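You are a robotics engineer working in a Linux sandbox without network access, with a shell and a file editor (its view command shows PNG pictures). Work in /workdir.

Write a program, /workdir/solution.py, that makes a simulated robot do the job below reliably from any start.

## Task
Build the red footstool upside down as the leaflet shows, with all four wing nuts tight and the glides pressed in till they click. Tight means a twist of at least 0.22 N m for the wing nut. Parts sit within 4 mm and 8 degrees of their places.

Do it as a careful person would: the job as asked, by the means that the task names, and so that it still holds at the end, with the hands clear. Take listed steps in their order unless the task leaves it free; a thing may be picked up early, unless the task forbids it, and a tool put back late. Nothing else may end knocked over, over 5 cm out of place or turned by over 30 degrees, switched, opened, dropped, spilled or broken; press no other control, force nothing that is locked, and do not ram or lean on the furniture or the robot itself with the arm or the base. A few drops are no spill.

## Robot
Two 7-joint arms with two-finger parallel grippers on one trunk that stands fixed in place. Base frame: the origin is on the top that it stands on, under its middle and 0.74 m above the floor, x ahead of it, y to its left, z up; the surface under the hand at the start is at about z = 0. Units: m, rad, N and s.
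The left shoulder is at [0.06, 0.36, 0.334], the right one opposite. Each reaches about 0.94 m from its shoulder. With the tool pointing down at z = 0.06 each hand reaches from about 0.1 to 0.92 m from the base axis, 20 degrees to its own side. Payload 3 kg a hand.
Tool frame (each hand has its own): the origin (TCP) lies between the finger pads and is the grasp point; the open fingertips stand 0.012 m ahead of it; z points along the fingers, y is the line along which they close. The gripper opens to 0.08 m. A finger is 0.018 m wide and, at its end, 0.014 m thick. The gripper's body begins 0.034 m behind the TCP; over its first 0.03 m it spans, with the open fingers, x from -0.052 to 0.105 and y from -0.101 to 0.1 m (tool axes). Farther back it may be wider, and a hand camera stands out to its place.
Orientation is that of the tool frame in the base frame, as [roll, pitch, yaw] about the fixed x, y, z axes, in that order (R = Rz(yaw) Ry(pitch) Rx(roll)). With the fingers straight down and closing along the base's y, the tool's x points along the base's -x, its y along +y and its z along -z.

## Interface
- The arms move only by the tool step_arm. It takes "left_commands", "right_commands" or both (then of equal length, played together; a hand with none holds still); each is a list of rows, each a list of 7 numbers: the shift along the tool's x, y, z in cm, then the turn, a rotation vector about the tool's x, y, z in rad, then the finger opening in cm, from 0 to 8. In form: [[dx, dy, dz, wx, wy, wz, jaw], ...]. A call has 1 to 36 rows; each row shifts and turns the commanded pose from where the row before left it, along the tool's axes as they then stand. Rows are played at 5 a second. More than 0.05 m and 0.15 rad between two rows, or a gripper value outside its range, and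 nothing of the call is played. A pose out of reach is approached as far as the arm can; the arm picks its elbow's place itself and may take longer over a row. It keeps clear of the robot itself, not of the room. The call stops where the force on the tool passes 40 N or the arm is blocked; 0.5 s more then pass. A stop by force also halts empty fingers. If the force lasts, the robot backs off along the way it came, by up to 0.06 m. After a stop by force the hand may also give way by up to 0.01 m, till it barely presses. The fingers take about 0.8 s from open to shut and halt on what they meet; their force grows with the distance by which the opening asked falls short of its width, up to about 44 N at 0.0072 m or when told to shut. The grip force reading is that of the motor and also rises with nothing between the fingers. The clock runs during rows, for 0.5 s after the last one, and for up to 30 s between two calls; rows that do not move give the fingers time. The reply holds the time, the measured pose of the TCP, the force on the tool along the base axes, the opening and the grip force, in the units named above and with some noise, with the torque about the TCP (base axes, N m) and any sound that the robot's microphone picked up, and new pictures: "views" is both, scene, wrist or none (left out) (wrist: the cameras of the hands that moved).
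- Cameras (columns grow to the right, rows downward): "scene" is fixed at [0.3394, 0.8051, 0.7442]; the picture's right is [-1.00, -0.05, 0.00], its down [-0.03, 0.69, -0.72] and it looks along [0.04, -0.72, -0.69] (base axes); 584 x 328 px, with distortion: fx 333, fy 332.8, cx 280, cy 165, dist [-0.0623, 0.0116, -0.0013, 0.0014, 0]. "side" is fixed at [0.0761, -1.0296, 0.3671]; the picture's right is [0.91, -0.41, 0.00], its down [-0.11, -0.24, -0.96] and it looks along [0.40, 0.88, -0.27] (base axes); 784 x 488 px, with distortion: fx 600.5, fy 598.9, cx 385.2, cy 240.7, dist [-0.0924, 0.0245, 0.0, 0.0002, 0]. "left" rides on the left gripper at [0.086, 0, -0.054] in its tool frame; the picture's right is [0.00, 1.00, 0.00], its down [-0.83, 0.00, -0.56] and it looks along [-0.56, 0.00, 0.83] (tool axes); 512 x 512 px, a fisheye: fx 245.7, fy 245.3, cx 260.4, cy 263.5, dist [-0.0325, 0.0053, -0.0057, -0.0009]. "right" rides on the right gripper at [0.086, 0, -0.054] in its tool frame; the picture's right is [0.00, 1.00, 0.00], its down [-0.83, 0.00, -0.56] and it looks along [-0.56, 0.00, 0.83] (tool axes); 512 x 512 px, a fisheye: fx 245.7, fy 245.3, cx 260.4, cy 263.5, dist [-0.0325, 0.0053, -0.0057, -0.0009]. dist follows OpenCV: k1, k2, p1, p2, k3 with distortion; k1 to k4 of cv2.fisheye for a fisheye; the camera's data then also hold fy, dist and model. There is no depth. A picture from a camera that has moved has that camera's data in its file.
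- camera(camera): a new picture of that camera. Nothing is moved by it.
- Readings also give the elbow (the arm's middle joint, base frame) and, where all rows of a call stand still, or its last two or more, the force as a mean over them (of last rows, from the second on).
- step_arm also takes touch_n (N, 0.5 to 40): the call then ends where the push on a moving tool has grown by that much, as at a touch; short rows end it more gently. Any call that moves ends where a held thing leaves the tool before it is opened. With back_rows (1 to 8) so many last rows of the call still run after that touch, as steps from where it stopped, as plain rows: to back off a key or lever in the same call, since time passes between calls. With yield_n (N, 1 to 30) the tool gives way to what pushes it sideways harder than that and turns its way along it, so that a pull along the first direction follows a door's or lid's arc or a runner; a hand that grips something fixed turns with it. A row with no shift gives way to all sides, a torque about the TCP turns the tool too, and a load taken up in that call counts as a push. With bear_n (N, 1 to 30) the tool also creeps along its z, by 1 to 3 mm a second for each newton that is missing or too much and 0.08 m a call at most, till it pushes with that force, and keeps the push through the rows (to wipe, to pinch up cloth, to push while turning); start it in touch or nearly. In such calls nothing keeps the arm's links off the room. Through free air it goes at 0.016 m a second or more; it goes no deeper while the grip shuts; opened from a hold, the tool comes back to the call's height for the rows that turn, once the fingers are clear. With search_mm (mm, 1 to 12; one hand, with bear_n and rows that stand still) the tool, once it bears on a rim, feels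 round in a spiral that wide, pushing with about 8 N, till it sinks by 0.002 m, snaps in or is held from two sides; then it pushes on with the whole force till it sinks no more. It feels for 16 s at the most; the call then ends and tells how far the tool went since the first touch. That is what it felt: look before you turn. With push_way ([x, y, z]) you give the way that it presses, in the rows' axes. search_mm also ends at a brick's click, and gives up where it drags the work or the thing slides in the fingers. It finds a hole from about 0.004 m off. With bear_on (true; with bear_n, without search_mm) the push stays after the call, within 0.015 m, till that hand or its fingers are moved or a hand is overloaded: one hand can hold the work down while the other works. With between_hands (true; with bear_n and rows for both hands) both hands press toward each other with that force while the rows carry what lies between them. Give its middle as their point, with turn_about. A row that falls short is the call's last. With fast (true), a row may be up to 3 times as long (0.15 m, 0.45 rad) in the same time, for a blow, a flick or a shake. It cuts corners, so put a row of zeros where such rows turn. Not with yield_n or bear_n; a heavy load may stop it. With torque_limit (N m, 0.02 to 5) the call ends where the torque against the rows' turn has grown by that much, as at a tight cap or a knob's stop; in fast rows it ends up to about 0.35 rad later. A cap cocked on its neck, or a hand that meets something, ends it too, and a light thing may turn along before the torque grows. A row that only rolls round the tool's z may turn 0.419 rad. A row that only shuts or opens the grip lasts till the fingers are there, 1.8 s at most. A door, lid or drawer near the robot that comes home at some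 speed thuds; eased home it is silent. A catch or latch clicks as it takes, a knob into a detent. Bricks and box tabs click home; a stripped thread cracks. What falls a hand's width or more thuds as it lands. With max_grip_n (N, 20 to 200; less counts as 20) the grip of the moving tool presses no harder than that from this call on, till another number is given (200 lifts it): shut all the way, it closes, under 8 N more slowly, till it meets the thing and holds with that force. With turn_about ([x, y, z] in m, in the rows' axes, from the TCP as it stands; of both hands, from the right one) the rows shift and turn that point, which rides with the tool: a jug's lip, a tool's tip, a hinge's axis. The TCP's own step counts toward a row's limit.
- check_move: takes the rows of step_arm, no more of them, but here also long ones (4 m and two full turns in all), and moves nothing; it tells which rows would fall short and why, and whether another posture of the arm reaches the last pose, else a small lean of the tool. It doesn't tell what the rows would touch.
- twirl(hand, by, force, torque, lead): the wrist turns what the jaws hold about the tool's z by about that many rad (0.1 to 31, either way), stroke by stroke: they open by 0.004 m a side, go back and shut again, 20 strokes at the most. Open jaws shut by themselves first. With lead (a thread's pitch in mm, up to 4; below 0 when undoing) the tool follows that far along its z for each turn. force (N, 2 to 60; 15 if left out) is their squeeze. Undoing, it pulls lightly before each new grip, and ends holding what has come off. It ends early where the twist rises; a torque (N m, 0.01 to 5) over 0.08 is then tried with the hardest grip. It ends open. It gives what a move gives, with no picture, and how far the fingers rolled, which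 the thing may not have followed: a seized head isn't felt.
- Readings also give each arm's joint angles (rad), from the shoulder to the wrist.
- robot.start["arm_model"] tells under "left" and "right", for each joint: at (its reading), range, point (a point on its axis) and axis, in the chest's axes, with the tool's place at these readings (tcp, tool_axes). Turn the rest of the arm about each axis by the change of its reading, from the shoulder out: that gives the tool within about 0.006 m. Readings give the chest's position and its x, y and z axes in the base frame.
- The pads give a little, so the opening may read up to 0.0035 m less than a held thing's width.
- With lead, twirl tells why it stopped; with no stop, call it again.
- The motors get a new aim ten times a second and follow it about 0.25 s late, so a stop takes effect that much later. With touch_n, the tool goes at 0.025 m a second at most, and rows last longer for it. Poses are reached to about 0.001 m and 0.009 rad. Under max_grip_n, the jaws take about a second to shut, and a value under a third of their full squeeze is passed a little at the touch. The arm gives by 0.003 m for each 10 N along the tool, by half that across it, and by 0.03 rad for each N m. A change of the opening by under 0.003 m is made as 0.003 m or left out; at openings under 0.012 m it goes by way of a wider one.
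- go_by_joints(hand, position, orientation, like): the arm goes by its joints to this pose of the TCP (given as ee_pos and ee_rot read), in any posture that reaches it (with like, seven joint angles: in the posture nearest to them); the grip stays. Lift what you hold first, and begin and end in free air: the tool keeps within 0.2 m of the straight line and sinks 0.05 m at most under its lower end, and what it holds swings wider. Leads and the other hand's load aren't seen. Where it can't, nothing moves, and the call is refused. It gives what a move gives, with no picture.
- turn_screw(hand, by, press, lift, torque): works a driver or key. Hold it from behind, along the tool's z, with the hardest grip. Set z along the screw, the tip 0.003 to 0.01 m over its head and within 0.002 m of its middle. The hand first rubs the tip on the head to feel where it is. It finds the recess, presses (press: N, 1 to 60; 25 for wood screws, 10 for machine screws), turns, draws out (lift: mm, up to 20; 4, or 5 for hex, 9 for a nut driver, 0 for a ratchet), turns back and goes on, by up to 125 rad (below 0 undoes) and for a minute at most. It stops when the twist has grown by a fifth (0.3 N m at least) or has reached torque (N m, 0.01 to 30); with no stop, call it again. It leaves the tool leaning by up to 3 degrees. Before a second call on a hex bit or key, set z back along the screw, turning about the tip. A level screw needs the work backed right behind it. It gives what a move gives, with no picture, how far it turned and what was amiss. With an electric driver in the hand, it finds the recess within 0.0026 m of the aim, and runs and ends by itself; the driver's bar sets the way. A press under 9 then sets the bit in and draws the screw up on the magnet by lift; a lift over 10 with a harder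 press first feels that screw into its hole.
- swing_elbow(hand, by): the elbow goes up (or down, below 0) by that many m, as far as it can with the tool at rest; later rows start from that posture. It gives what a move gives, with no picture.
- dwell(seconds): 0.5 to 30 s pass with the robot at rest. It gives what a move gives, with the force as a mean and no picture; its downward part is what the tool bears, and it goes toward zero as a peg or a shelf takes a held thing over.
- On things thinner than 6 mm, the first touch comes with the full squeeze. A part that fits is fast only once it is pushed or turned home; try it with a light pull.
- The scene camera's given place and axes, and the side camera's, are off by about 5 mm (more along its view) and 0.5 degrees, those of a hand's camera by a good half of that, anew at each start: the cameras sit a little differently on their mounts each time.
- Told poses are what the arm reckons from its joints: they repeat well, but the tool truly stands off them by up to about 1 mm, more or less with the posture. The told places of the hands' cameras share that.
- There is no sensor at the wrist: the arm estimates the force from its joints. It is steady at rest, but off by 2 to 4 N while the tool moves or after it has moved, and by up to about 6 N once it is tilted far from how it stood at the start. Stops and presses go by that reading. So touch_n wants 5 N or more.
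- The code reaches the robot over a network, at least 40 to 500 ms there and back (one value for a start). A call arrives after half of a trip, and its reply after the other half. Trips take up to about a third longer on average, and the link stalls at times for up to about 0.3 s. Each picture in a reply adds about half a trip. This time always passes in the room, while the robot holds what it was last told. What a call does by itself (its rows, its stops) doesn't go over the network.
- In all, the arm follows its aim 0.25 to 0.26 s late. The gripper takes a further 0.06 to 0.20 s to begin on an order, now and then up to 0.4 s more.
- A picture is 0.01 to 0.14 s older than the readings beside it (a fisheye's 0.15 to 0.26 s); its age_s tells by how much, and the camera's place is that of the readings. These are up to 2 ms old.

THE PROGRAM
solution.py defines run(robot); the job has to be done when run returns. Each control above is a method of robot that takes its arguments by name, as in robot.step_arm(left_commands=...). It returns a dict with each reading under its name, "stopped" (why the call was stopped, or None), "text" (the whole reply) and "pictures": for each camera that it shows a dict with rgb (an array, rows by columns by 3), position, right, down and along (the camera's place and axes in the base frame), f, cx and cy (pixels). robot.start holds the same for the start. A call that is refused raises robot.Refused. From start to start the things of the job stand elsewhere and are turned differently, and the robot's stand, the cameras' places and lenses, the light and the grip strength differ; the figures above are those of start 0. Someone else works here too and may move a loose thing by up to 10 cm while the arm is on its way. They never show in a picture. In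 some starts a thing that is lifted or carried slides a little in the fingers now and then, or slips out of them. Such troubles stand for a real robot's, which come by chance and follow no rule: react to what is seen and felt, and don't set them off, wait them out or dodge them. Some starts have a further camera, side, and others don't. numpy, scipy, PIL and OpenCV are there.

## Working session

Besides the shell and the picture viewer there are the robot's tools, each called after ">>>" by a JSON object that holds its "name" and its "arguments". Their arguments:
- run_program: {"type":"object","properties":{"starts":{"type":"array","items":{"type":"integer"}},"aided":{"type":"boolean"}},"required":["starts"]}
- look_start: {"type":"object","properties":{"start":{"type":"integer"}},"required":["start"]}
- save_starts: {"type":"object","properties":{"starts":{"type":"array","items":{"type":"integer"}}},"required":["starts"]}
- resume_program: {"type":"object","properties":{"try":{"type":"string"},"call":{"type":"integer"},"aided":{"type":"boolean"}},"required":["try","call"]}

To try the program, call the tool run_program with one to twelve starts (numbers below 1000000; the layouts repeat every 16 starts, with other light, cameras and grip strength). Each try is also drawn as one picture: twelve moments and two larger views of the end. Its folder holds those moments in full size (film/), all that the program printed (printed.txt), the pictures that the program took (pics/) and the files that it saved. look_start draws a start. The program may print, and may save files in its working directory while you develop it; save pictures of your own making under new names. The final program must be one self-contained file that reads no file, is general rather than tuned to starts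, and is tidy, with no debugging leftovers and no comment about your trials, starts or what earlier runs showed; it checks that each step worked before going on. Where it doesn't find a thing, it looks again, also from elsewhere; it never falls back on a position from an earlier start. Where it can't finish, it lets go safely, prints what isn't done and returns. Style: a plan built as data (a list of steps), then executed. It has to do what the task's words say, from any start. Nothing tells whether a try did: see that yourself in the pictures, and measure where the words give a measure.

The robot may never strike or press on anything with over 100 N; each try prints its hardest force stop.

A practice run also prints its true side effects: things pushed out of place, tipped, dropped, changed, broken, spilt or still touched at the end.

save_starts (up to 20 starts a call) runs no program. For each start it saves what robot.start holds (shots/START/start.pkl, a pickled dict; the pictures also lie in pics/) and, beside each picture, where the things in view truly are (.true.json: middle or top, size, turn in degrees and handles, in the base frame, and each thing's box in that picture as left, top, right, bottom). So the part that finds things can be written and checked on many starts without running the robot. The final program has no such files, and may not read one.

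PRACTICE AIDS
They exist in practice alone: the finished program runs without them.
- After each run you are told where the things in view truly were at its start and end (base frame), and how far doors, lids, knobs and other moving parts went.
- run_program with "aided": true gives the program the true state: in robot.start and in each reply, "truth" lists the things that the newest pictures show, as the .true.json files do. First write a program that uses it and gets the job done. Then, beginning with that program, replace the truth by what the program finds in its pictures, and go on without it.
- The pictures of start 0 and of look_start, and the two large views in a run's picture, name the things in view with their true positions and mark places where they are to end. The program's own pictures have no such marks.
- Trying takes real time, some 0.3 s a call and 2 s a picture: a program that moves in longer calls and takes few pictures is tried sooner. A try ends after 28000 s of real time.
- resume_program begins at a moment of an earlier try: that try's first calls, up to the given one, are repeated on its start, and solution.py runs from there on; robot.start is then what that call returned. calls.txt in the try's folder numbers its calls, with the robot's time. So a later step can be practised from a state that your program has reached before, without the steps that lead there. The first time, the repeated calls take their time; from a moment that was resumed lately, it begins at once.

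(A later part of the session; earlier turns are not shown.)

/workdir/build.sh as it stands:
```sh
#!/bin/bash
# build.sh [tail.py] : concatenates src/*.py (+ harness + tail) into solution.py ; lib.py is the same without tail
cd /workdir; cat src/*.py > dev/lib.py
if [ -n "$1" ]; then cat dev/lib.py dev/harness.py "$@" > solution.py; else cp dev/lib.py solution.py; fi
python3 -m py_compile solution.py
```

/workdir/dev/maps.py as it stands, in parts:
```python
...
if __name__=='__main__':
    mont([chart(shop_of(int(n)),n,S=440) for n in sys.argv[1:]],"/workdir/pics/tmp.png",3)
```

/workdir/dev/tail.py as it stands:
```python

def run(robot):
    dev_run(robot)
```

View /workdir/runs/050_start201/film.png

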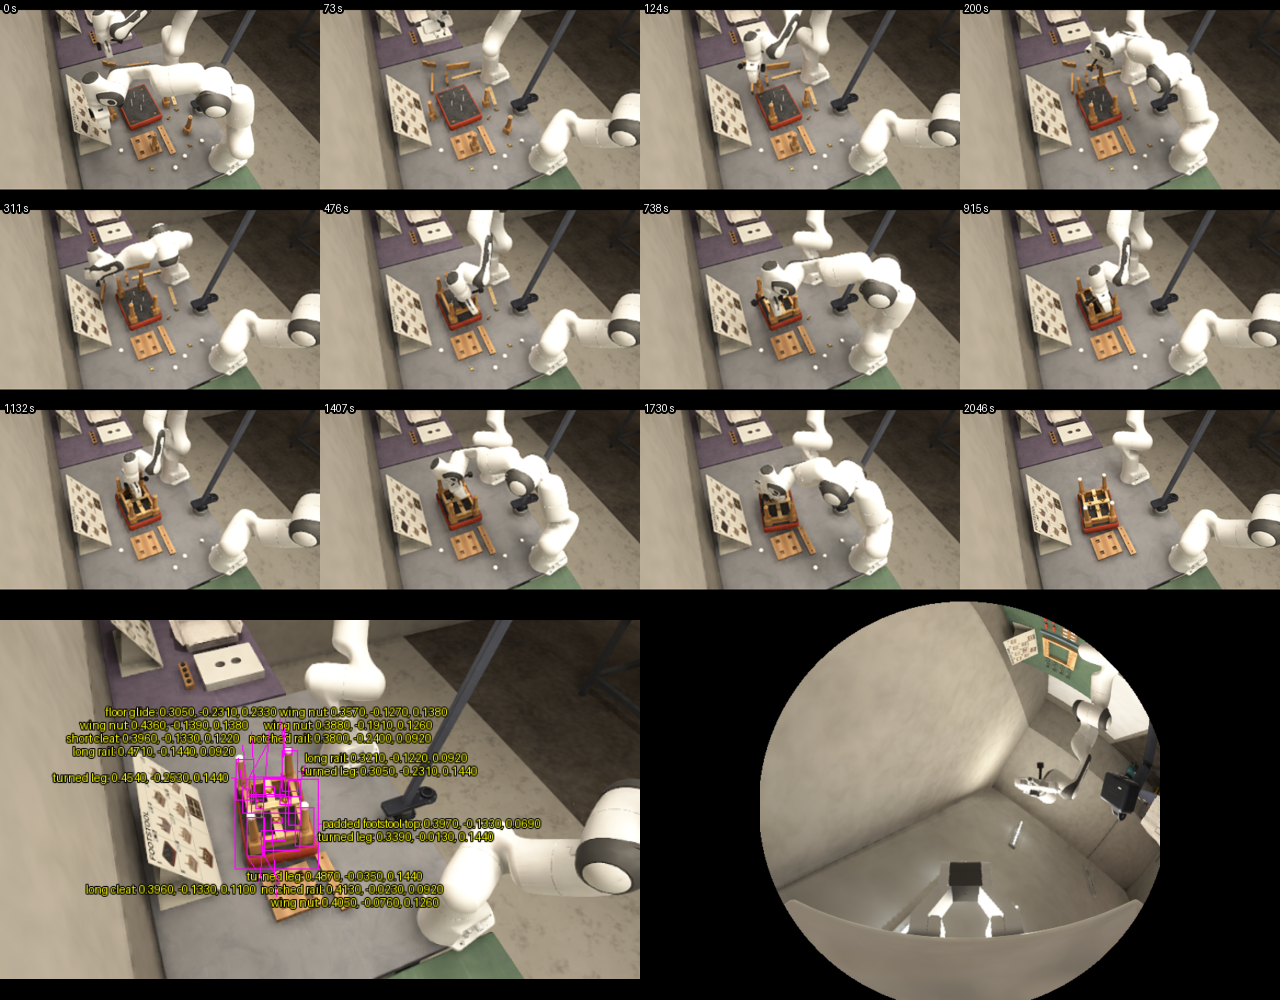

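```bash
cd /workdir; ./build.sh; cp -r src src_old_050; cp solution.py /workdir/final_candidate_1.py; wc -l solution.py; tail -8 solution.py; grep -nE "open\(|pickle|truth|SAY|import os|import sys" solution.py
```

```text
2699 solution.py


def run(robot):
    shop = Fitter(robot)
    undone = list(itertools.dropwhile(lambda step: carry_out(shop, step) or not step.needed, PLAN))
    if not carry_out(shop, LAST_STEP):
        undone.append(LAST_STEP)
    print('Not done: ' + '; '.join(step.words for step in undone) if undone else 'The footstool is built.')
```

>>> {"name": "run_program", "arguments": {"starts": [206,207,208,209,210,211]}}

```text
start 206: the program ran to its end; ended at 1924 s after 880 calls; force stops 0; side effects: none; picture: runs/051_start206/film.png
truly, at the start (base frame, m): padded footstool top middle [0.372, 0.005, 0.069], turned -89.0 degrees; turned leg middle [0.609, 0.327, 0.089], turned -161.0 degrees; turned leg middle [0.469, 0.434, 0.089], turned -169.0 degrees; turned leg middle [0.191, 0.445, 0.089], turned -25.0 degrees; turned leg middle [0.534, 0.182, 0.089], turned 85.0 degrees; long rail middle [0.448, -0.252, 0.024], turned -86.0 degrees; long rail middle [0.594, -0.323, 0.024], turned 127.0 degrees; notched rail middle [0.381, -0.293, 0.024], turned 107.0 degrees; notched rail middle [0.464, -0.419, 0.024], turned -63.0 degrees; long cleat middle [0.293, -0.279, 0.006], turned -101.0 degrees; wing nut middle [0.186, 0.263, 0.01], turned 135.0 degrees; wing nut middle [0.217, 0.011, 0.01], turned 76.0 degrees; wing nut middle [0.087, 0.128, 0.01], turned -35.0 degrees; wing nut middle [0.271, 0.453, 0.01], turned 169.0 degrees; floor glide middle [0.292, 0.52, 0.011], turned 50.0 degrees; floor glide middle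 [0.162, 0.206, 0.011], turned -58.0 degrees
truly, at the end (base frame, m): padded footstool top middle [0.367, 0.002, 0.069], turned -91.0 degrees; turned leg middle [0.445, 0.111, 0.144], turned 179.0 degrees; turned leg middle [0.439, -0.11, 0.144], turned 89.0 degrees; turned leg middle [0.295, 0.114, 0.144], turned -92.0 degrees; turned leg middle [0.29, -0.106, 0.144], turned -2.0 degrees; long rail middle [0.442, 0.001, 0.092], turned -91.0 degrees; long rail middle [0.292, 0.004, 0.092], turned 89.0 degrees; notched rail middle [0.364, -0.108, 0.092], turned 179.0 degrees; notched rail middle [0.37, 0.112, 0.092], turned 179.0 degrees; long cleat middle [0.368, 0.002, 0.11], turned 89.0 degrees; short cleat middle [0.367, 0.002, 0.122], turned 179.0 degrees; wing nut middle [0.368, 0.06, 0.126], turned -76.0 degrees; wing nut middle [0.327, 0.003, 0.138], turned -160.0 degrees; wing nut middle [0.407, 0.001, 0.138], turned 80.0 degrees; wing nut middle [0.366, -0.056, 0.126], turned -90.0 degrees; floor glide middle [0.439, -0.11, 0.233], turned 160.0 degrees
lay the long cleat over its studs: the long cleat is not where it was
The footstool is built.

start 207: the program ran to its end; ended at 2839 s after 1147 calls; force stops 1, the hardest at 40 N; side effects: none; picture: runs/051_start207/film.png
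truly, at the start (base frame, m): padded footstool top middle [0.292, -0.117, 0.069], turned -88.0 degrees; turned leg middle [0.342, 0.315, 0.089], turned -56.0 degrees; turned leg middle [-0.007, 0.146, 0.089], turned 68.0 degrees; turned leg middle [0.563, 0.159, 0.089], turned 121.0 degrees; turned leg middle [0.511, -0.013, 0.089], turned 21.0 degrees; long rail middle [0.415, -0.425, 0.024], turned -87.0 degrees; long rail middle [0.474, -0.389, 0.024], turned 94.0 degrees; notched rail middle [0.342, -0.489, 0.024], turned 70.0 degrees; notched rail middle [0.383, -0.642, 0.024], turned 23.0 degrees; long cleat middle [0.279, -0.45, 0.006], turned -87.0 degrees; short cleat middle [0.187, -0.427, 0.006], turned 88.0 degrees; wing nut middle [0.075, -0.059, 0.01], turned 90.0 degrees; wing nut middle [0.137, -0.246, 0.01], turned 15.0 degrees; wing nut middle [0.16, 0.088, 0.01], turned 161.0 degrees; wing nut middle [0.215, 0.32, 0.01], turned -132.0 degrees; floor glide middle [0.036, -0.075, 0.011], turned -87.0 degrees
truly, at the end (base frame, m): padded footstool top middle [0.295, -0.115, 0.069], turned -90.0 degrees; turned leg middle [0.22, -0.006, 0.144], turned -91.0 degrees; turned leg middle [0.22, -0.226, 0.144], turned 0.0 degrees; turned leg middle [0.37, -0.225, 0.144], turned 90.0 degrees; turned leg middle [0.371, -0.005, 0.144], turned -180.0 degrees; long rail middle [0.22, -0.116, 0.092], turned 90.0 degrees; long rail middle [0.37, -0.114, 0.092], turned -90.0 degrees; notched rail middle [0.295, -0.225, 0.092], turned -180.0 degrees; notched rail middle [0.294, -0.007, 0.092], turned 0.0 degrees; long cleat middle [0.295, -0.116, 0.11], turned 90.0 degrees; short cleat middle [0.296, -0.116, 0.122], turned -179.0 degrees; wing nut middle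 [0.255, -0.116, 0.138], turned -47.0 degrees; wing nut middle [0.295, -0.057, 0.126], turned 178.0 degrees; wing nut middle [0.335, -0.115, 0.138], turned 21.0 degrees; wing nut middle [0.295, -0.173, 0.126], turned -14.0 degrees; floor glide middle [0.22, -0.226, 0.233], turned 88.0 degrees
move parts that would get shut in: the short cleat slipped out of the fingers
lay the short cleat over its studs: the short cleat slipped out of the fingers
start the wing nuts on the studs: the wing nut is not where it was
start the wing nuts on the studs: the wing nut slipped out of the fingers
start the wing nuts on the studs: the wing nut slipped out of the fingers
The footstool is built.

start 208: the program ran to its end; ended at 2272 s after 1141 calls; force stops 0; side effects: none; picture: runs/051_start208/film.png
truly, at the start (base frame, m): padded footstool top middle [0.372, -0.058, 0.069], turned -89.0 degrees; turned leg middle [0.142, 0.068, 0.089], turned 34.0 degrees; turned leg middle [0.08, 0.122, 0.02], turned 0.0 degrees; turned leg middle [0.564, 0.24, 0.089], turned -116.0 degrees; turned leg middle [0.538, -0.052, 0.089], turned -76.0 degrees; long rail middle [0.438, -0.369, 0.024], turned -69.0 degrees; long rail middle [0.441, -0.546, 0.024], turned 8.0 degrees; notched rail middle [0.343, -0.323, 0.024], turned -82.0 degrees; notched rail middle [0.581, -0.371, 0.024], turned -84.0 degrees; long cleat middle [0.247, -0.346, 0.006], turned 115.0 degrees; short cleat middle [0.176, -0.11, 0.006], turned 66.0 degrees; wing nut middle [0.245, 0.331, 0.01], turned -48.0 degrees; wing nut middle [0.539, 0.335, 0.01], turned 169.0 degrees; wing nut middle [0.203, 0.194, 0.01], turned -172.0 degrees; wing nut middle [0.15, 0.141, 0.01], turned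 -86.0 degrees; floor glide middle [0.209, 0.258, 0.011], turned -118.0 degrees
truly, at the end (base frame, m): padded footstool top middle [0.363, -0.062, 0.069], turned -90.0 degrees; turned leg middle [0.439, -0.172, 0.144], turned 91.0 degrees; turned leg middle [0.288, -0.172, 0.144], turned -2.0 degrees; turned leg middle [0.438, 0.048, 0.144], turned -180.0 degrees; turned leg middle [0.288, 0.047, 0.144], turned -90.0 degrees; long rail middle [0.289, -0.063, 0.092], turned 90.0 degrees; long rail middle [0.438, -0.062, 0.092], turned 90.0 degrees; notched rail middle [0.363, -0.173, 0.092], turned -179.0 degrees; notched rail middle [0.362, 0.048, 0.092], turned -180.0 degrees; long cleat middle [0.363, -0.062, 0.11], turned -90.0 degrees; short cleat middle [0.363, -0.062, 0.122], turned -180.0 degrees; wing nut middle [0.403, -0.062, 0.138], turned -123.0 degrees; wing nut middle [0.323, -0.062, 0.138], turned 24.0 degrees; wing nut middle [0.363, -0.004, 0.126], turned 46.0 degrees; wing nut middle [0.363, -0.12, 0.126], turned -25.0 degrees; floor glide middle [0.438, 0.048, 0.233], turned 53.0 degrees
look whether the slots face inward: a leg has its slots the wrong way
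The footstool is built.

start 209: the program ran to its end; ended at 2230 s after 1014 calls; force stops 0; side effects: none; picture: runs/051_start209/film.png
truly, at the start (base frame, m): padded footstool top middle [0.336, -0.07, 0.069], turned -86.0 degrees; turned leg middle [0.165, 0.142, 0.089], turned -153.0 degrees; turned leg middle [0.505, -0.143, 0.089], turned -34.0 degrees; turned leg middle [0.195, 0.373, 0.089], turned 68.0 degrees; turned leg middle [0.381, 0.087, 0.081], turned 0.0 degrees; long rail middle [0.439, -0.333, 0.024], turned -89.0 degrees; long rail middle [0.651, -0.301, 0.024], turned 176.0 degrees; notched rail middle [0.646, -0.392, 0.024], turned -145.0 degrees; notched rail middle [0.496, -0.489, 0.024], turned 107.0 degrees; long cleat middle [0.323, -0.37, 0.006], turned -71.0 degrees; short cleat middle [0.195, -0.311, 0.006], turned 52.0 degrees; wing nut middle [0.528, 0.045, 0.01], turned -96.0 degrees; wing nut middle [0.527, 0.322, 0.01], turned 165.0 degrees; wing nut middle [0.084, 0.148, 0.01], turned 104.0 degrees; wing nut middle [0.22, 0.201, 0.01], turned -165.0 degrees; floor glide middle [0.153, -0.002, 0.011], turned 40.0 degrees
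truly, at the end (base frame, m): padded footstool top middle [0.339, -0.067, 0.069], turned -87.0 degrees; turned leg middle [0.258, 0.039, 0.144], turned -88.0 degrees; turned leg middle [0.269, -0.181, 0.144], turned 3.0 degrees; turned leg middle [0.419, -0.172, 0.144], turned 91.0 degrees; turned leg middle [0.408, 0.047, 0.144], turned -176.0 degrees; long rail middle [0.414, -0.062, 0.092], turned -87.0 degrees; long rail middle [0.263, -0.071, 0.092], turned 93.0 degrees; notched rail middle [0.345, -0.176, 0.092], turned 3.0 degrees; notched rail middle [0.333, 0.043, 0.092], turned -177.0 degrees; long cleat middle [0.339, -0.067, 0.11], turned -87.0 degrees; short cleat middle [0.339, -0.066, 0.122], turned 4.0 degrees; wing nut middle [0.342, -0.125, 0.126], turned -139.0 degrees; wing nut middle [0.299, -0.069, 0.138], turned 19.0 degrees; wing nut middle [0.336, -0.009, 0.126], turned -80.0 degrees; wing nut middle [0.379, -0.065, 0.138], turned -6.0 degrees; floor glide middle [0.258, 0.039, 0.233], turned 124.0 degrees
slide the long rails into the slots: the long rail slipped out of the fingers
start the wing nuts on the studs: the wing nut slipped out of the fingers
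The footstool is built.

start 210: the program ran to its end; ended at 2575 s after 1036 calls; force stops 0; side effects: none; picture: runs/051_start210/film.png
truly, at the start (base frame, m): padded footstool top middle [0.252, -0.081, 0.069], turned -176.0 degrees; turned leg middle [0.4, 0.429, 0.089], turned -172.0 degrees; turned leg middle [0.058, 0.099, 0.089], turned -122.0 degrees; turned leg middle [0.543, 0.327, 0.089], turned 93.0 degrees; turned leg middle [0.491, -0.087, 0.089], turned -178.0 degrees; long rail middle [0.452, -0.451, 0.024], turned -171.0 degrees; long rail middle [0.556, -0.367, 0.024], turned 177.0 degrees; notched rail middle [0.409, -0.282, 0.024], turned -108.0 degrees; notched rail middle [0.45, -0.554, 0.024], turned -47.0 degrees; long cleat middle [0.307, -0.42, 0.006], turned -86.0 degrees; short cleat middle [0.192, -0.406, 0.006], turned 103.0 degrees; wing nut middle [0.256, 0.356, 0.01], turned -52.0 degrees; wing nut middle [0.152, 0.217, 0.01], turned 108.0 degrees; wing nut middle [0.189, 0.143, 0.01], turned -111.0 degrees; wing nut middle [0.428, 0.082, 0.01], turned -75.0 degrees; floor glide middle [0.025, 0.222, 0.011], turned -65.0 degrees
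truly, at the end (base frame, m): padded footstool top middle [0.245, -0.08, 0.069], turned -178.0 degrees; turned leg middle [0.358, -0.152, 0.144], turned 92.0 degrees; turned leg middle [0.133, -0.009, 0.144], turned -89.0 degrees; turned leg middle [0.138, -0.159, 0.144], turned 2.0 degrees; turned leg middle [0.352, -0.002, 0.144], turned -178.0 degrees; long rail middle [0.247, -0.155, 0.092], turned -178.0 degrees; long rail middle [0.243, -0.005, 0.092], turned -178.0 degrees; notched rail middle [0.134, -0.084, 0.092], turned 92.0 degrees; notched rail middle [0.355, -0.076, 0.092], turned 92.0 degrees; long cleat middle [0.246, -0.079, 0.11], turned 2.0 degrees; short cleat middle [0.245, -0.08, 0.122], turned 92.0 degrees; wing nut middle [0.187, -0.082, 0.126], turned 10.0 degrees; wing nut middle [0.244, -0.04, 0.138], turned -96.0 degrees; wing nut middle [0.303, -0.078, 0.126], turned 176.0 degrees; wing nut middle [0.247, -0.12, 0.138], turned -87.0 degrees; floor glide middle [0.138, -0.159, 0.233], turned 86.0 degrees
lay the long cleat over its studs: the long cleat is not where it was
The footstool is built.

start 211: the program ran to its end; ended at 2515 s after 1152 calls; force stops 0; side effects: none; picture: runs/051_start211/film.png
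truly, at the start (base frame, m): padded footstool top middle [0.341, -0.062, 0.069], turned -90.0 degrees; turned leg middle [0.196, 0.444, 0.089], turned 127.0 degrees; turned leg middle [0.175, -0.012, 0.089], turned 87.0 degrees; turned leg middle [0.497, 0.015, 0.02], turned 91.0 degrees; turned leg middle [0.543, 0.233, 0.089], turned 6.0 degrees; long rail middle [0.338, -0.493, 0.024], turned 13.0 degrees; long rail middle [0.49, -0.376, 0.024], turned -111.0 degrees; notched rail middle [0.365, -0.59, 0.024], turned -163.0 degrees; notched rail middle [0.598, -0.337, 0.024], turned 69.0 degrees; long cleat middle [0.255, -0.431, 0.006], turned 1.0 degrees; short cleat middle [0.05, -0.215, 0.006], turned -14.0 degrees; wing nut middle [0.343, 0.375, 0.01], turned -156.0 degrees; wing nut middle [0.213, 0.228, 0.01], turned 130.0 degrees; floor glide middle [0.46, 0.325, 0.011], turned 18.0 degrees; floor glide middle [0.244, 0.355, 0.011], turned 161.0 degrees; floor glide middle [0.174, -0.079, 0.011], turned 28.0 degrees
truly, at the end (base frame, m): padded footstool top middle [0.339, -0.067, 0.069], turned -92.0 degrees; turned leg middle [0.41, -0.178, 0.144], turned 88.0 degrees; turned leg middle [0.267, 0.045, 0.144], turned -93.0 degrees; turned leg middle [0.26, -0.174, 0.144], turned -1.0 degrees; turned leg middle [0.418, 0.04, 0.144], turned 178.0 degrees; long rail middle [0.263, -0.064, 0.092], turned 88.0 degrees; long rail middle [0.413, -0.069, 0.092], turned -92.0 degrees; notched rail middle [0.335, -0.176, 0.092], turned 178.0 degrees; notched rail middle [0.342, 0.043, 0.092], turned 178.0 degrees; long cleat middle [0.339, -0.067, 0.11], turned 88.0 degrees; short cleat middle [0.339, -0.067, 0.122], turned 179.0 degrees; wing nut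 middle [0.337, -0.125, 0.126], turned 173.0 degrees; wing nut middle [0.299, -0.065, 0.138], turned -22.0 degrees; wing nut middle [0.379, -0.068, 0.138], turned -159.0 degrees; wing nut middle [0.341, -0.009, 0.126], turned -158.0 degrees; floor glide middle [0.267, 0.045, 0.233], turned 56.0 degrees
move parts that would get shut in: the glide slipped out of the fingers
slide the notched rails into the slots, notch up: the notched rail slipped out of the fingers
The footstool is built.
```

```bash
cd /workdir; ls runs/051_start206 runs/051_start206/film; tail -3 runs/051_start206/calls.txt; cat > dev/ends.py <<'E'
import sys, glob, cv2, numpy as np
ims=[]
for r in sorted(glob.glob(f'/workdir/runs/{sys.argv[1]}_start*')):
    f=sorted(glob.glob(r+'/film/*'))
    f=[x for x in f if 'scene' in x] or f
    im=cv2.imread(f[-1]); h,w=im.shape[:2]
    im=cv2.resize(im[h//8:h*7//8, w//8:w*5//8],None,fx=584/w*2.1,fy=584/w*2.1,interpolation=cv2.INTER_CUBIC)
    cv2.putText(im,r[-3:]+' '+f[-1].split('/')[-1],(3,14),0,0.5,(0,255,255)); ims.append(im)
while len(ims)%3: ims.append(ims[0]*0)
cv2.imwrite('/workdir/pics/tmp.png',np.vstack([np.hstack(ims[k:k+3]) for k in range(0,len(ims),3)]))
E
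python3 dev/ends.py 051
```

```text
runs/051_start206:
calls.txt
film
film.png
pics
printed.txt
solution.py

runs/051_start206/film:
00_0s.png
01_50s.png
02_118s.png
03_193s.png
04_301s.png
05_423s.png
06_665s.png
07_874s.png
08_1079s.png
09_1333s.png
10_1568s.png
11_1924s.png
878 1919.8 s step_arm
879 1922.2 s go_by_joints
880 1924.4 s go_by_joints
```

View /workdir/pics/tmp.png

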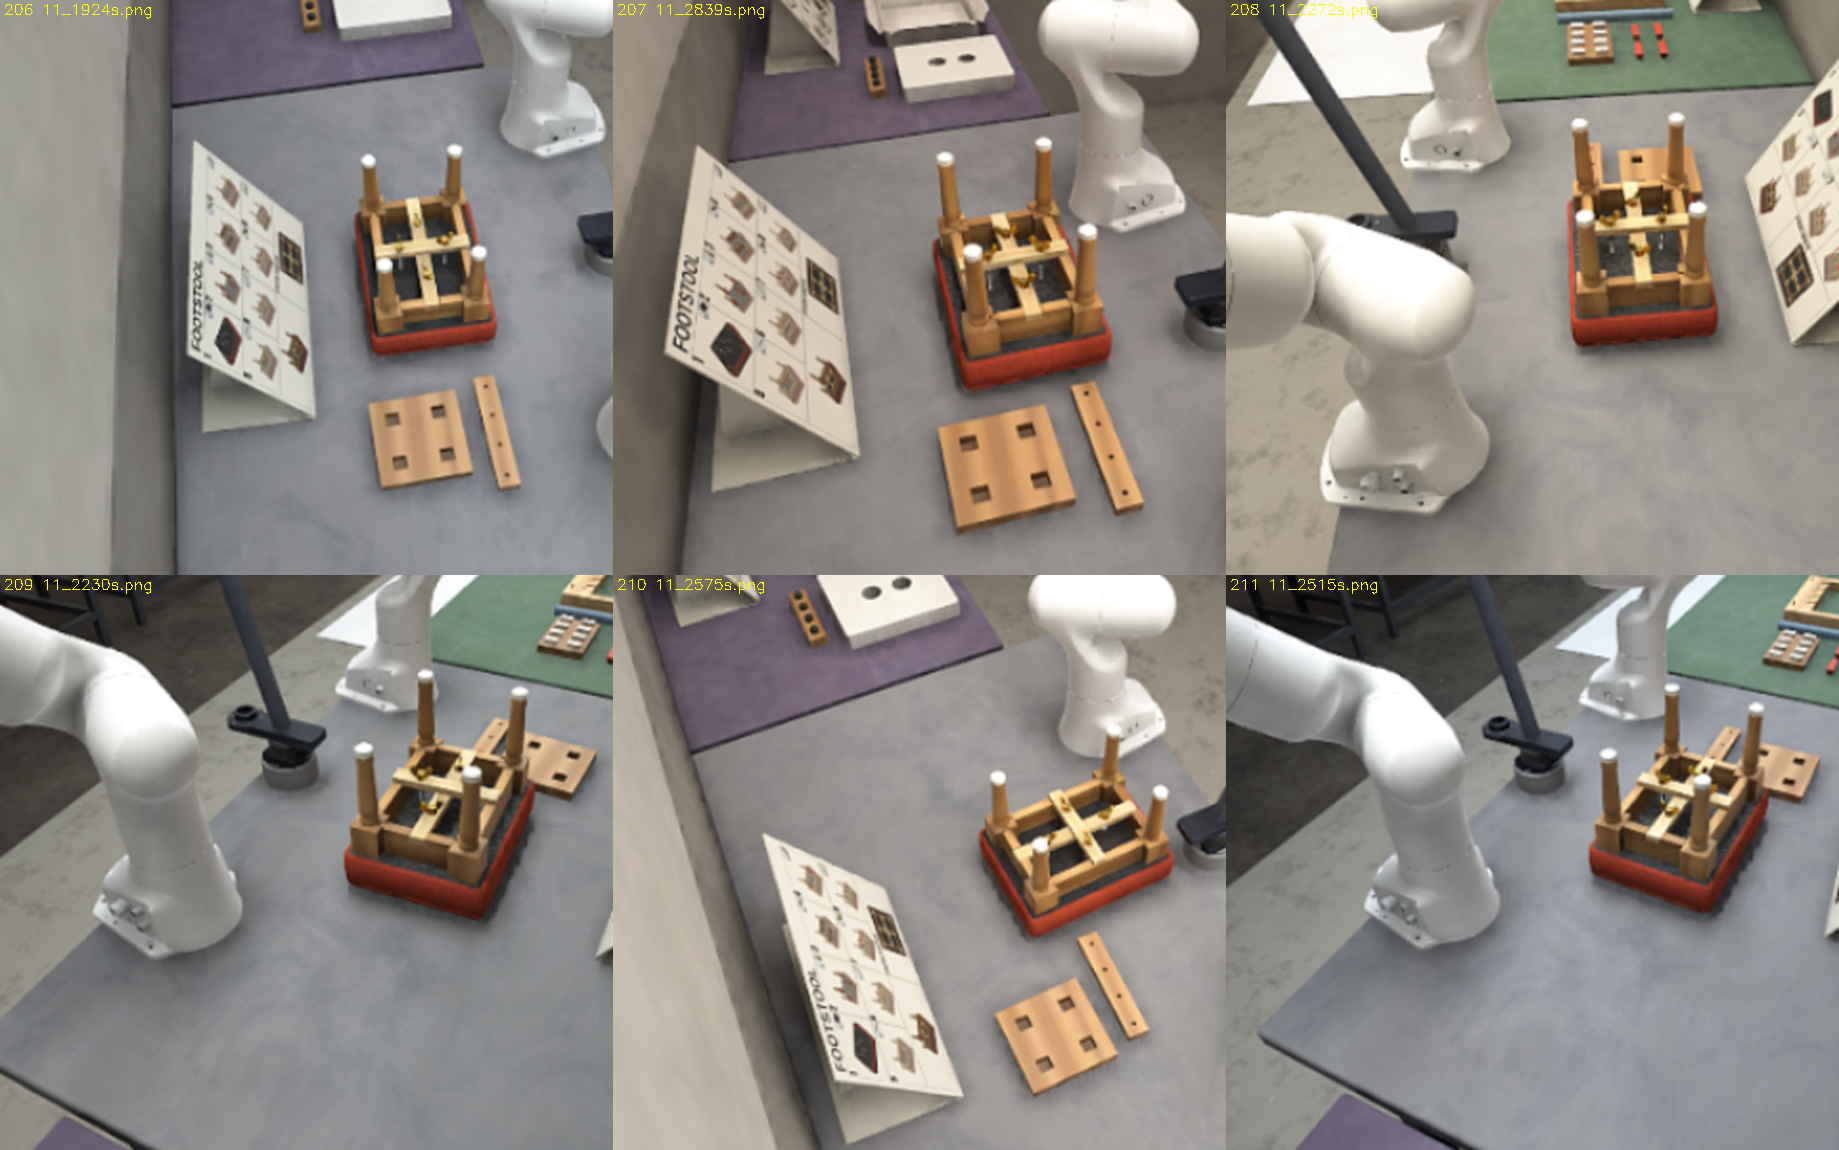

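>>> {"name": "run_program", "arguments": {"starts": [212,213,214,215,216,217]}}

```text
start 212: the program ran to its end; ended at 1674 s after 820 calls; force stops 0; side effects: none; picture: runs/052_start212/film.png
truly, at the start (base frame, m): padded footstool top middle [0.362, -0.204, 0.069], turned -92.0 degrees; turned leg middle [0.333, 0.258, 0.089], turned 92.0 degrees; turned leg middle [0.175, 0.204, 0.089], turned 180.0 degrees; turned leg middle [0.564, 0.017, 0.089], turned 76.0 degrees; turned leg middle [0.531, -0.09, 0.089], turned 156.0 degrees; long rail middle [0.455, -0.487, 0.024], turned -86.0 degrees; long rail middle [0.522, -0.473, 0.024], turned -96.0 degrees; notched rail middle [0.182, -0.24, 0.024], turned 108.0 degrees; notched rail middle [0.405, -0.596, 0.024], turned -100.0 degrees; long cleat middle [0.314, -0.512, 0.006], turned -90.0 degrees; short cleat middle [0.186, -0.509, 0.006], turned 44.0 degrees; wing nut middle [0.453, -0.03, 0.01], turned 3.0 degrees; wing nut middle [0.671, 0.047, 0.01], turned 122.0 degrees; wing nut middle [0.553, 0.166, 0.01], turned -14.0 degrees; wing nut middle [0.134, -0.032, 0.01], turned -83.0 degrees; floor glide middle [0.115, 0.03, 0.011], turned 49.0 degrees
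truly, at the end (base frame, m): padded footstool top middle [0.361, -0.208, 0.069], turned -91.0 degrees; turned leg middle [0.289, -0.096, 0.144], turned -93.0 degrees; turned leg middle [0.285, -0.316, 0.144], turned -2.0 degrees; turned leg middle [0.435, -0.319, 0.144], turned 89.0 degrees; turned leg middle [0.438, -0.1, 0.144], turned 178.0 degrees; long rail middle [0.286, -0.206, 0.092], turned 89.0 degrees; long rail middle [0.436, -0.209, 0.092], turned 89.0 degrees; notched rail middle [0.359, -0.318, 0.092], turned 179.0 degrees; notched rail middle [0.363, -0.097, 0.092], turned -1.0 degrees; long cleat middle [0.36, -0.206, 0.11], turned 89.0 degrees; short cleat middle [0.361, -0.208, 0.122], turned -1.0 degrees; wing nut middle [0.36, -0.265, 0.126], turned -65.0 degrees; wing nut middle [0.321, -0.207, 0.138], turned -92.0 degrees; wing nut middle [0.363, -0.15, 0.126], turned 170.0 degrees; wing nut middle [0.401, -0.208, 0.138], turned -42.0 degrees; floor glide middle [0.285, -0.316, 0.233], turned 72.0 degrees
The footstool is built.

start 213: the program ran to its end; ended at 2299 s after 1091 calls; force stops 0; side effects: none; picture: runs/052_start213/film.png
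truly, at the start (base frame, m): padded footstool top middle [0.358, -0.02, 0.069], turned -90.0 degrees; turned leg middle [0.245, 0.23, 0.027], turned 147.0 degrees; turned leg middle [0.558, 0.238, 0.089], turned -169.0 degrees; turned leg middle [0.55, 0.356, 0.089], turned 90.0 degrees; turned leg middle [0.426, 0.415, 0.089], turned 99.0 degrees; long rail middle [0.471, -0.303, 0.024], turned 136.0 degrees; long rail middle [0.532, -0.114, 0.024], turned -97.0 degrees; notched rail middle [0.319, -0.313, 0.024], turned -58.0 degrees; notched rail middle [0.667, -0.319, 0.024], turned -135.0 degrees; long cleat middle [0.374, -0.475, 0.006], turned 16.0 degrees; short cleat middle [0.151, -0.218, 0.006], turned -58.0 degrees; wing nut middle [0.205, -0.092, 0.01], turned 83.0 degrees; wing nut middle [0.144, 0.104, 0.01], turned -56.0 degrees; wing nut middle [0.202, 0.129, 0.01], turned 66.0 degrees; wing nut middle [0.291, 0.448, 0.01], turned 157.0 degrees; floor glide middle [0.214, 0.349, 0.011], turned 103.0 degrees
truly, at the end (base frame, m): padded footstool top middle [0.364, -0.017, 0.069], turned -92.0 degrees; turned leg middle [0.442, 0.09, 0.144], turned 178.0 degrees; turned leg middle [0.436, -0.13, 0.144], turned 88.0 degrees; turned leg middle [0.286, -0.125, 0.144], turned -2.0 degrees; turned leg middle [0.292, 0.095, 0.144], turned -91.0 degrees; long rail middle [0.439, -0.02, 0.092], turned 89.0 degrees; long rail middle [0.289, -0.015, 0.092], turned 88.0 degrees; notched rail middle [0.36, -0.128, 0.092], turned -2.0 degrees; notched rail middle [0.367, 0.093, 0.092], turned 178.0 degrees; long cleat middle [0.364, -0.018, 0.11], turned 88.0 degrees; short cleat middle [0.363, -0.018, 0.122], turned -1.0 degrees; wing nut middle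 [0.324, -0.016, 0.138], turned 152.0 degrees; wing nut middle [0.404, -0.019, 0.138], turned 165.0 degrees; wing nut middle [0.365, 0.041, 0.126], turned -88.0 degrees; wing nut middle [0.362, -0.075, 0.126], turned 118.0 degrees; floor glide middle [0.286, -0.125, 0.233], turned 146.0 degrees
set the legs into the sockets, slots inward: the leg slipped out of the fingers
set the legs into the sockets, slots inward: the leg slipped out of the fingers
The footstool is built.

start 214: the program ran to its end; ended at 2128 s after 945 calls; force stops 0; side effects: none; picture: runs/052_start214/film.png
truly, at the start (base frame, m): padded footstool top middle [0.377, 0.046, 0.069], turned -160.0 degrees; turned leg middle [0.571, 0.281, 0.089], turned 108.0 degrees; turned leg middle [0.356, 0.52, 0.02], turned -175.0 degrees; turned leg middle [0.657, 0.368, 0.089], turned 19.0 degrees; turned leg middle [0.449, 0.502, 0.089], turned -158.0 degrees; long rail middle [0.43, -0.281, 0.024], turned -85.0 degrees; long rail middle [0.515, -0.245, 0.024], turned 105.0 degrees; notched rail middle [0.304, -0.235, 0.024], turned 165.0 degrees; notched rail middle [0.355, -0.367, 0.024], turned -77.0 degrees; long cleat middle [0.14, -0.199, 0.006], turned -104.0 degrees; short cleat middle [0.221, -0.393, 0.006], turned -99.0 degrees; wing nut middle [0.214, 0.428, 0.01], turned -163.0 degrees; wing nut middle [0.138, 0.019, 0.01], turned 25.0 degrees; wing nut middle [0.542, 0.368, 0.01], turned -45.0 degrees; wing nut middle [0.158, 0.295, 0.01], turned 91.0 degrees; floor glide middle [0.211, 0.371, 0.011], turned 114.0 degrees
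truly, at the end (base frame, m): padded footstool top middle [0.376, 0.047, 0.069], turned -158.0 degrees; turned leg middle [0.301, -0.063, 0.144], turned 22.0 degrees; turned leg middle [0.506, 0.017, 0.144], turned 112.0 degrees; turned leg middle [0.246, 0.076, 0.144], turned -68.0 degrees; turned leg middle [0.449, 0.157, 0.144], turned -158.0 degrees; long rail middle [0.404, -0.023, 0.092], turned 22.0 degrees; long rail middle [0.347, 0.117, 0.092], turned 22.0 degrees; notched rail middle [0.478, 0.087, 0.092], turned 112.0 degrees; notched rail middle [0.274, 0.006, 0.092], turned 112.0 degrees; long cleat middle [0.376, 0.047, 0.11], turned 22.0 degrees; short cleat middle [0.376, 0.046, 0.122], turned 112.0 degrees; wing nut middle [0.361, 0.084, 0.138], turned -23.0 degrees; wing nut middle [0.322, 0.025, 0.126], turned -79.0 degrees; wing nut middle [0.391, 0.009, 0.138], turned 17.0 degrees; wing nut middle [0.43, 0.068, 0.126], turned -143.0 degrees; floor glide middle [0.301, -0.063, 0.233], turned -163.0 degrees
slide the notched rails into the slots, notch up: the notched rail is not to be seen in its place
lay the short cleat over its studs: the short cleat slipped out of the fingers
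The footstool is built.

start 215: the program ran to its end; ended at 2057 s after 828 calls; force stops 0; side effects: none; picture: runs/052_start215/film.png
truly, at the start (base frame, m): padded footstool top middle [0.358, 0.08, 0.069], turned -90.0 degrees; turned leg middle [0.196, 0.119, 0.089], turned -177.0 degrees; turned leg middle [0.389, 0.321, 0.096], turned 90.0 degrees; turned leg middle [0.554, 0.464, 0.089], turned -160.0 degrees; turned leg middle [0.525, 0.195, 0.089], turned 32.0 degrees; long rail middle [0.517, 0.004, 0.024], turned -86.0 degrees; long rail middle [0.497, -0.212, 0.024], turned 76.0 degrees; notched rail middle [0.146, -0.076, 0.024], turned -84.0 degrees; notched rail middle [0.495, -0.364, 0.024], turned -16.0 degrees; long cleat middle [0.368, -0.221, 0.006], turned -108.0 degrees; short cleat middle [0.225, -0.256, 0.006], turned 73.0 degrees; wing nut middle [0.345, 0.565, 0.01], turned 104.0 degrees; wing nut middle [0.379, 0.512, 0.01], turned -132.0 degrees; wing nut middle [0.148, 0.539, 0.01], turned 174.0 degrees; wing nut middle [0.25, 0.369, 0.01], turned 120.0 degrees; floor glide middle [0.461, 0.255, 0.011], turned 58.0 degrees
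truly, at the end (base frame, m): padded footstool top middle [0.359, 0.079, 0.069], turned -90.0 degrees; turned leg middle [0.434, -0.031, 0.144], turned 91.0 degrees; turned leg middle [0.435, 0.19, 0.144], turned 179.0 degrees; turned leg middle [0.284, -0.031, 0.144], turned 0.0 degrees; turned leg middle [0.284, 0.19, 0.144], turned -90.0 degrees; long rail middle [0.284, 0.08, 0.092], turned -90.0 degrees; long rail middle [0.433, 0.079, 0.092], turned -90.0 degrees; notched rail middle [0.36, 0.191, 0.092], turned 180.0 degrees; notched rail middle [0.359, -0.031, 0.092], turned 0.0 degrees; long cleat middle [0.36, 0.08, 0.11], turned -90.0 degrees; short cleat middle [0.36, 0.08, 0.122], turned 0.0 degrees; wing nut middle [0.399, 0.079, 0.138], turned -134.0 degrees; wing nut middle [0.359, 0.021, 0.126], turned 38.0 degrees; wing nut middle [0.359, 0.137, 0.126], turned 27.0 degrees; wing nut middle [0.319, 0.079, 0.138], turned 58.0 degrees; floor glide middle [0.284, -0.031, 0.233], turned -137.0 degrees
The footstool is built.

start 216: the program ran to its end; ended at 2130 s after 1022 calls; force stops 0; side effects: none; picture: runs/052_start216/film.png
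truly, at the start (base frame, m): padded footstool top middle [0.339, 0.038, 0.069], turned -92.0 degrees; turned leg middle [0.389, 0.318, 0.096], turned 91.0 degrees; turned leg middle [0.396, 0.501, 0.089], turned 103.0 degrees; turned leg middle [0.547, 0.437, 0.089], turned 151.0 degrees; turned leg middle [0.545, 0.363, 0.089], turned 102.0 degrees; long rail middle [0.409, -0.26, 0.024], turned -79.0 degrees; long rail middle [0.549, 0.002, 0.024], turned -93.0 degrees; notched rail middle [0.481, -0.273, 0.024], turned 87.0 degrees; notched rail middle [0.419, -0.483, 0.024], turned -134.0 degrees; long cleat middle [0.293, -0.27, 0.006], turned 98.0 degrees; short cleat middle [0.142, -0.161, 0.006], turned -8.0 degrees; wing nut middle [0.225, 0.404, 0.01], turned -92.0 degrees; wing nut middle [0.22, 0.229, 0.01], turned -37.0 degrees; wing nut middle [0.326, 0.53, 0.01], turned -144.0 degrees; wing nut middle [0.191, 0.349, 0.01], turned 54.0 degrees; floor glide middle [0.105, 0.235, 0.011], turned -102.0 degrees
truly, at the end (base frame, m): padded footstool top middle [0.329, 0.062, 0.069], turned -102.0 degrees; turned leg middle [0.278, 0.185, 0.144], turned -103.0 degrees; turned leg middle [0.425, 0.154, 0.144], turned 168.0 degrees; turned leg middle [0.38, -0.06, 0.144], turned 79.0 degrees; turned leg middle [0.233, -0.03, 0.144], turned -12.0 degrees; long rail middle [0.402, 0.047, 0.092], turned -102.0 degrees; long rail middle [0.256, 0.077, 0.092], turned 78.0 degrees; notched rail middle [0.351, 0.17, 0.092], turned -12.0 degrees; notched rail middle [0.306, -0.046, 0.092], turned 168.0 degrees; long cleat middle [0.329, 0.063, 0.11], turned 78.0 degrees; short cleat middle [0.33, 0.061, 0.122], turned 168.0 degrees; wing nut middle [0.29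, 0.071, 0.138], turned -35.0 degrees; wing nut middle [0.341, 0.119, 0.126], turned 112.0 degrees; wing nut middle [0.368, 0.054, 0.138], turned 116.0 degrees; wing nut middle [0.317, 0.006, 0.126], turned 165.0 degrees; floor glide middle [0.278, 0.185, 0.233], turned -171.0 degrees
move parts that would get shut in: the glide is not where it was
start the wing nuts on the studs: the left arm finds no free path
The footstool is built.

start 217: the program ran to its end; ended at 2143 s after 1029 calls; force stops 0; side effects: none; picture: runs/052_start217/film.png
truly, at the start (base frame, m): padded footstool top middle [0.381, -0.161, 0.069], turned -87.0 degrees; turned leg middle [0.389, 0.149, 0.096], turned 90.0 degrees; turned leg middle [0.198, -0.119, 0.089], turned 173.0 degrees; turned leg middle [0.555, -0.153, 0.089], turned 100.0 degrees; turned leg middle [0.159, 0.119, 0.089], turned -147.0 degrees; long rail middle [0.247, -0.54, 0.024], turned -11.0 degrees; long rail middle [0.482, -0.433, 0.024], turned -106.0 degrees; notched rail middle [0.372, -0.437, 0.024], turned -102.0 degrees; notched rail middle [0.452, -0.645, 0.024], turned 141.0 degrees; long cleat middle [0.214, -0.441, 0.006], turned -1.0 degrees; short cleat middle [0.12, -0.181, 0.006], turned 79.0 degrees; wing nut middle [0.148, -0.057, 0.01], turned -31.0 degrees; wing nut middle [0.224, -0.017, 0.01], turned -159.0 degrees; wing nut middle [0.45, 0.257, 0.01], turned -57.0 degrees; wing nut middle [0.186, 0.21, 0.01], turned -39.0 degrees; floor glide middle [0.106, 0.21, 0.011], turned -166.0 degrees
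truly, at the end (base frame, m): padded footstool top middle [0.365, -0.163, 0.069], turned -92.0 degrees; turned leg middle [0.294, -0.051, 0.144], turned -93.0 degrees; turned leg middle [0.286, -0.271, 0.144], turned -2.0 degrees; turned leg middle [0.436, -0.275, 0.144], turned 89.0 degrees; turned leg middle [0.443, -0.056, 0.144], turned 177.0 degrees; long rail middle [0.289, -0.161, 0.092], turned 88.0 degrees; long rail middle [0.439, -0.166, 0.092], turned -92.0 degrees; notched rail middle [0.361, -0.273, 0.092], turned 178.0 degrees; notched rail middle [0.368, -0.053, 0.092], turned -2.0 degrees; long cleat middle [0.364, -0.163, 0.11], turned 88.0 degrees; short cleat middle [0.365, -0.164, 0.122], turned -2.0 degrees; wing nut middle [0.367, -0.105, 0.126], turned 168.0 degrees; wing nut middle [0.362, -0.221, 0.126], turned -57.0 degrees; wing nut middle [0.325, -0.162, 0.138], turned 174.0 degrees; wing nut middle [0.405, -0.165, 0.138], turned 87.0 degrees; floor glide middle [0.286, -0.271, 0.233], turned -58.0 degrees
slide the long rails into the slots: the long rail slipped out of the fingers
slide the notched rails into the slots, notch up: the notched rail slipped out of the fingers
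slide the notched rails into the slots, notch up: the notched rail slipped out of the fingers
slide the notched rails into the slots, notch up: the notched rail slipped out of the fingers
start the wing nuts on the studs: the wing nut does not go in
The footstool is built.
```

```bash
cd /workdir; python3 dev/ends.py 052; cmp solution.py runs/052_start217/solution.py && cmp solution.py runs/051_start206/solution.py && echo same; for r in runs/051_* runs/052_*; do echo "$r slips=$(grep -c 'slipped' $r/printed.txt) other=$(grep -vcE 'slipped|is built' $r/printed.txt)"; done
```

```text
same
runs/051_start206 slips=0 other=1
runs/051_start207 slips=4 other=1
runs/051_start208 slips=0 other=1
runs/051_start209 slips=2 other=0
runs/051_start210 slips=0 other=1
runs/051_start211 slips=2 other=0
runs/052_start212 slips=0 other=0
runs/052_start213 slips=2 other=0
runs/052_start214 slips=1 other=1
runs/052_start215 slips=0 other=0
runs/052_start216 slips=0 other=2
runs/052_start217 slips=4 other=1
```

View /workdir/pics/tmp.png

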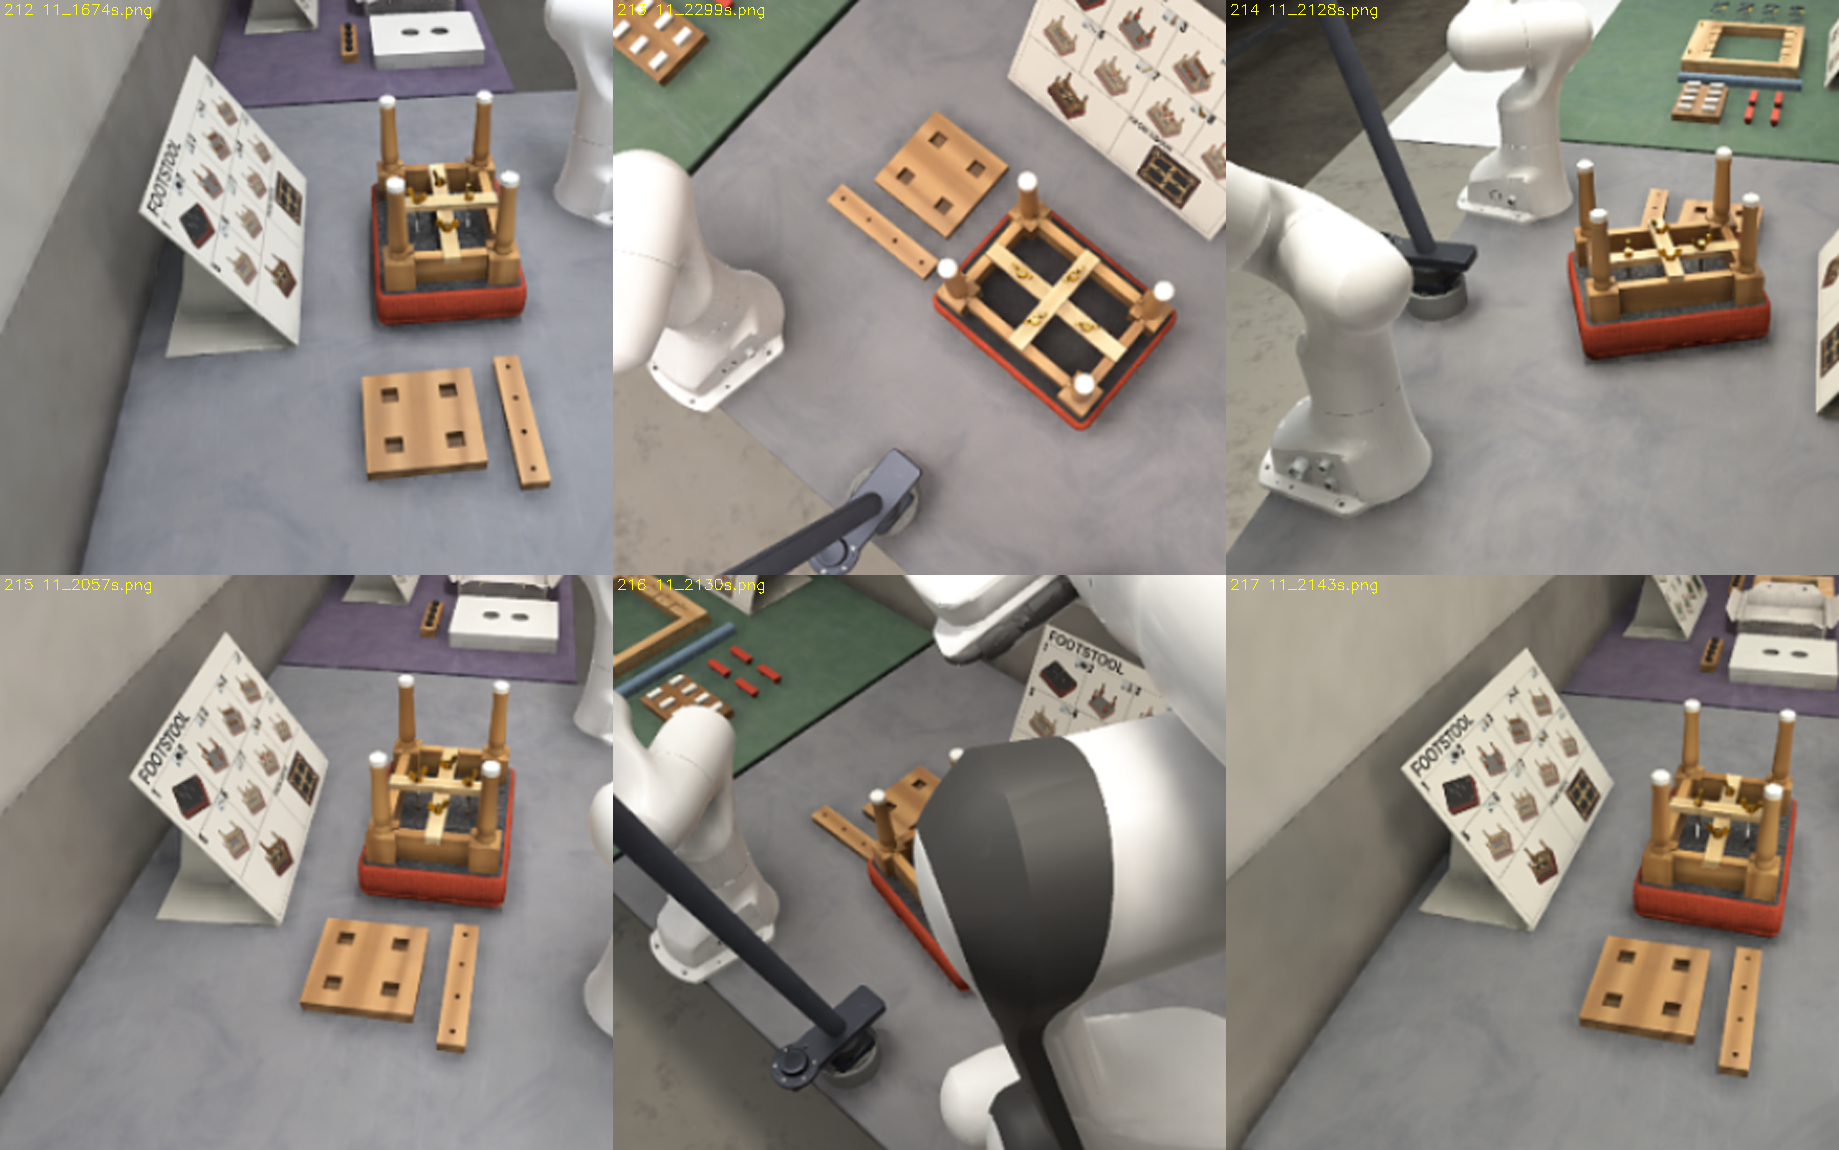

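```bash
cd /workdir; ls runs/052_start216/pics | grep png | tail -8; python3 - <<'E'
import glob,cv2,numpy as np
f=sorted(glob.glob('/workdir/runs/052_start216/pics/*.png'),key=lambda p:int(p.split('/')[-1].split('_')[0]))
f=[x for x in f if 'left' in x or 'right' in x][-6:]
ims=[cv2.imread(x) for x in f]
for im,x in zip(ims,f): cv2.putText(im,x.split('/')[-1],(3,14),0,0.5,(0,255,255))
cv2.imwrite('/workdir/pics/tmp.png',np.vstack([np.hstack(ims[:3]),np.hstack(ims[3:])]))
E
```

```text
964_right.png
968_right.png
975_right.png
978_right.png
983_right.png
990_right.png
992_right.png
996_right.png
```

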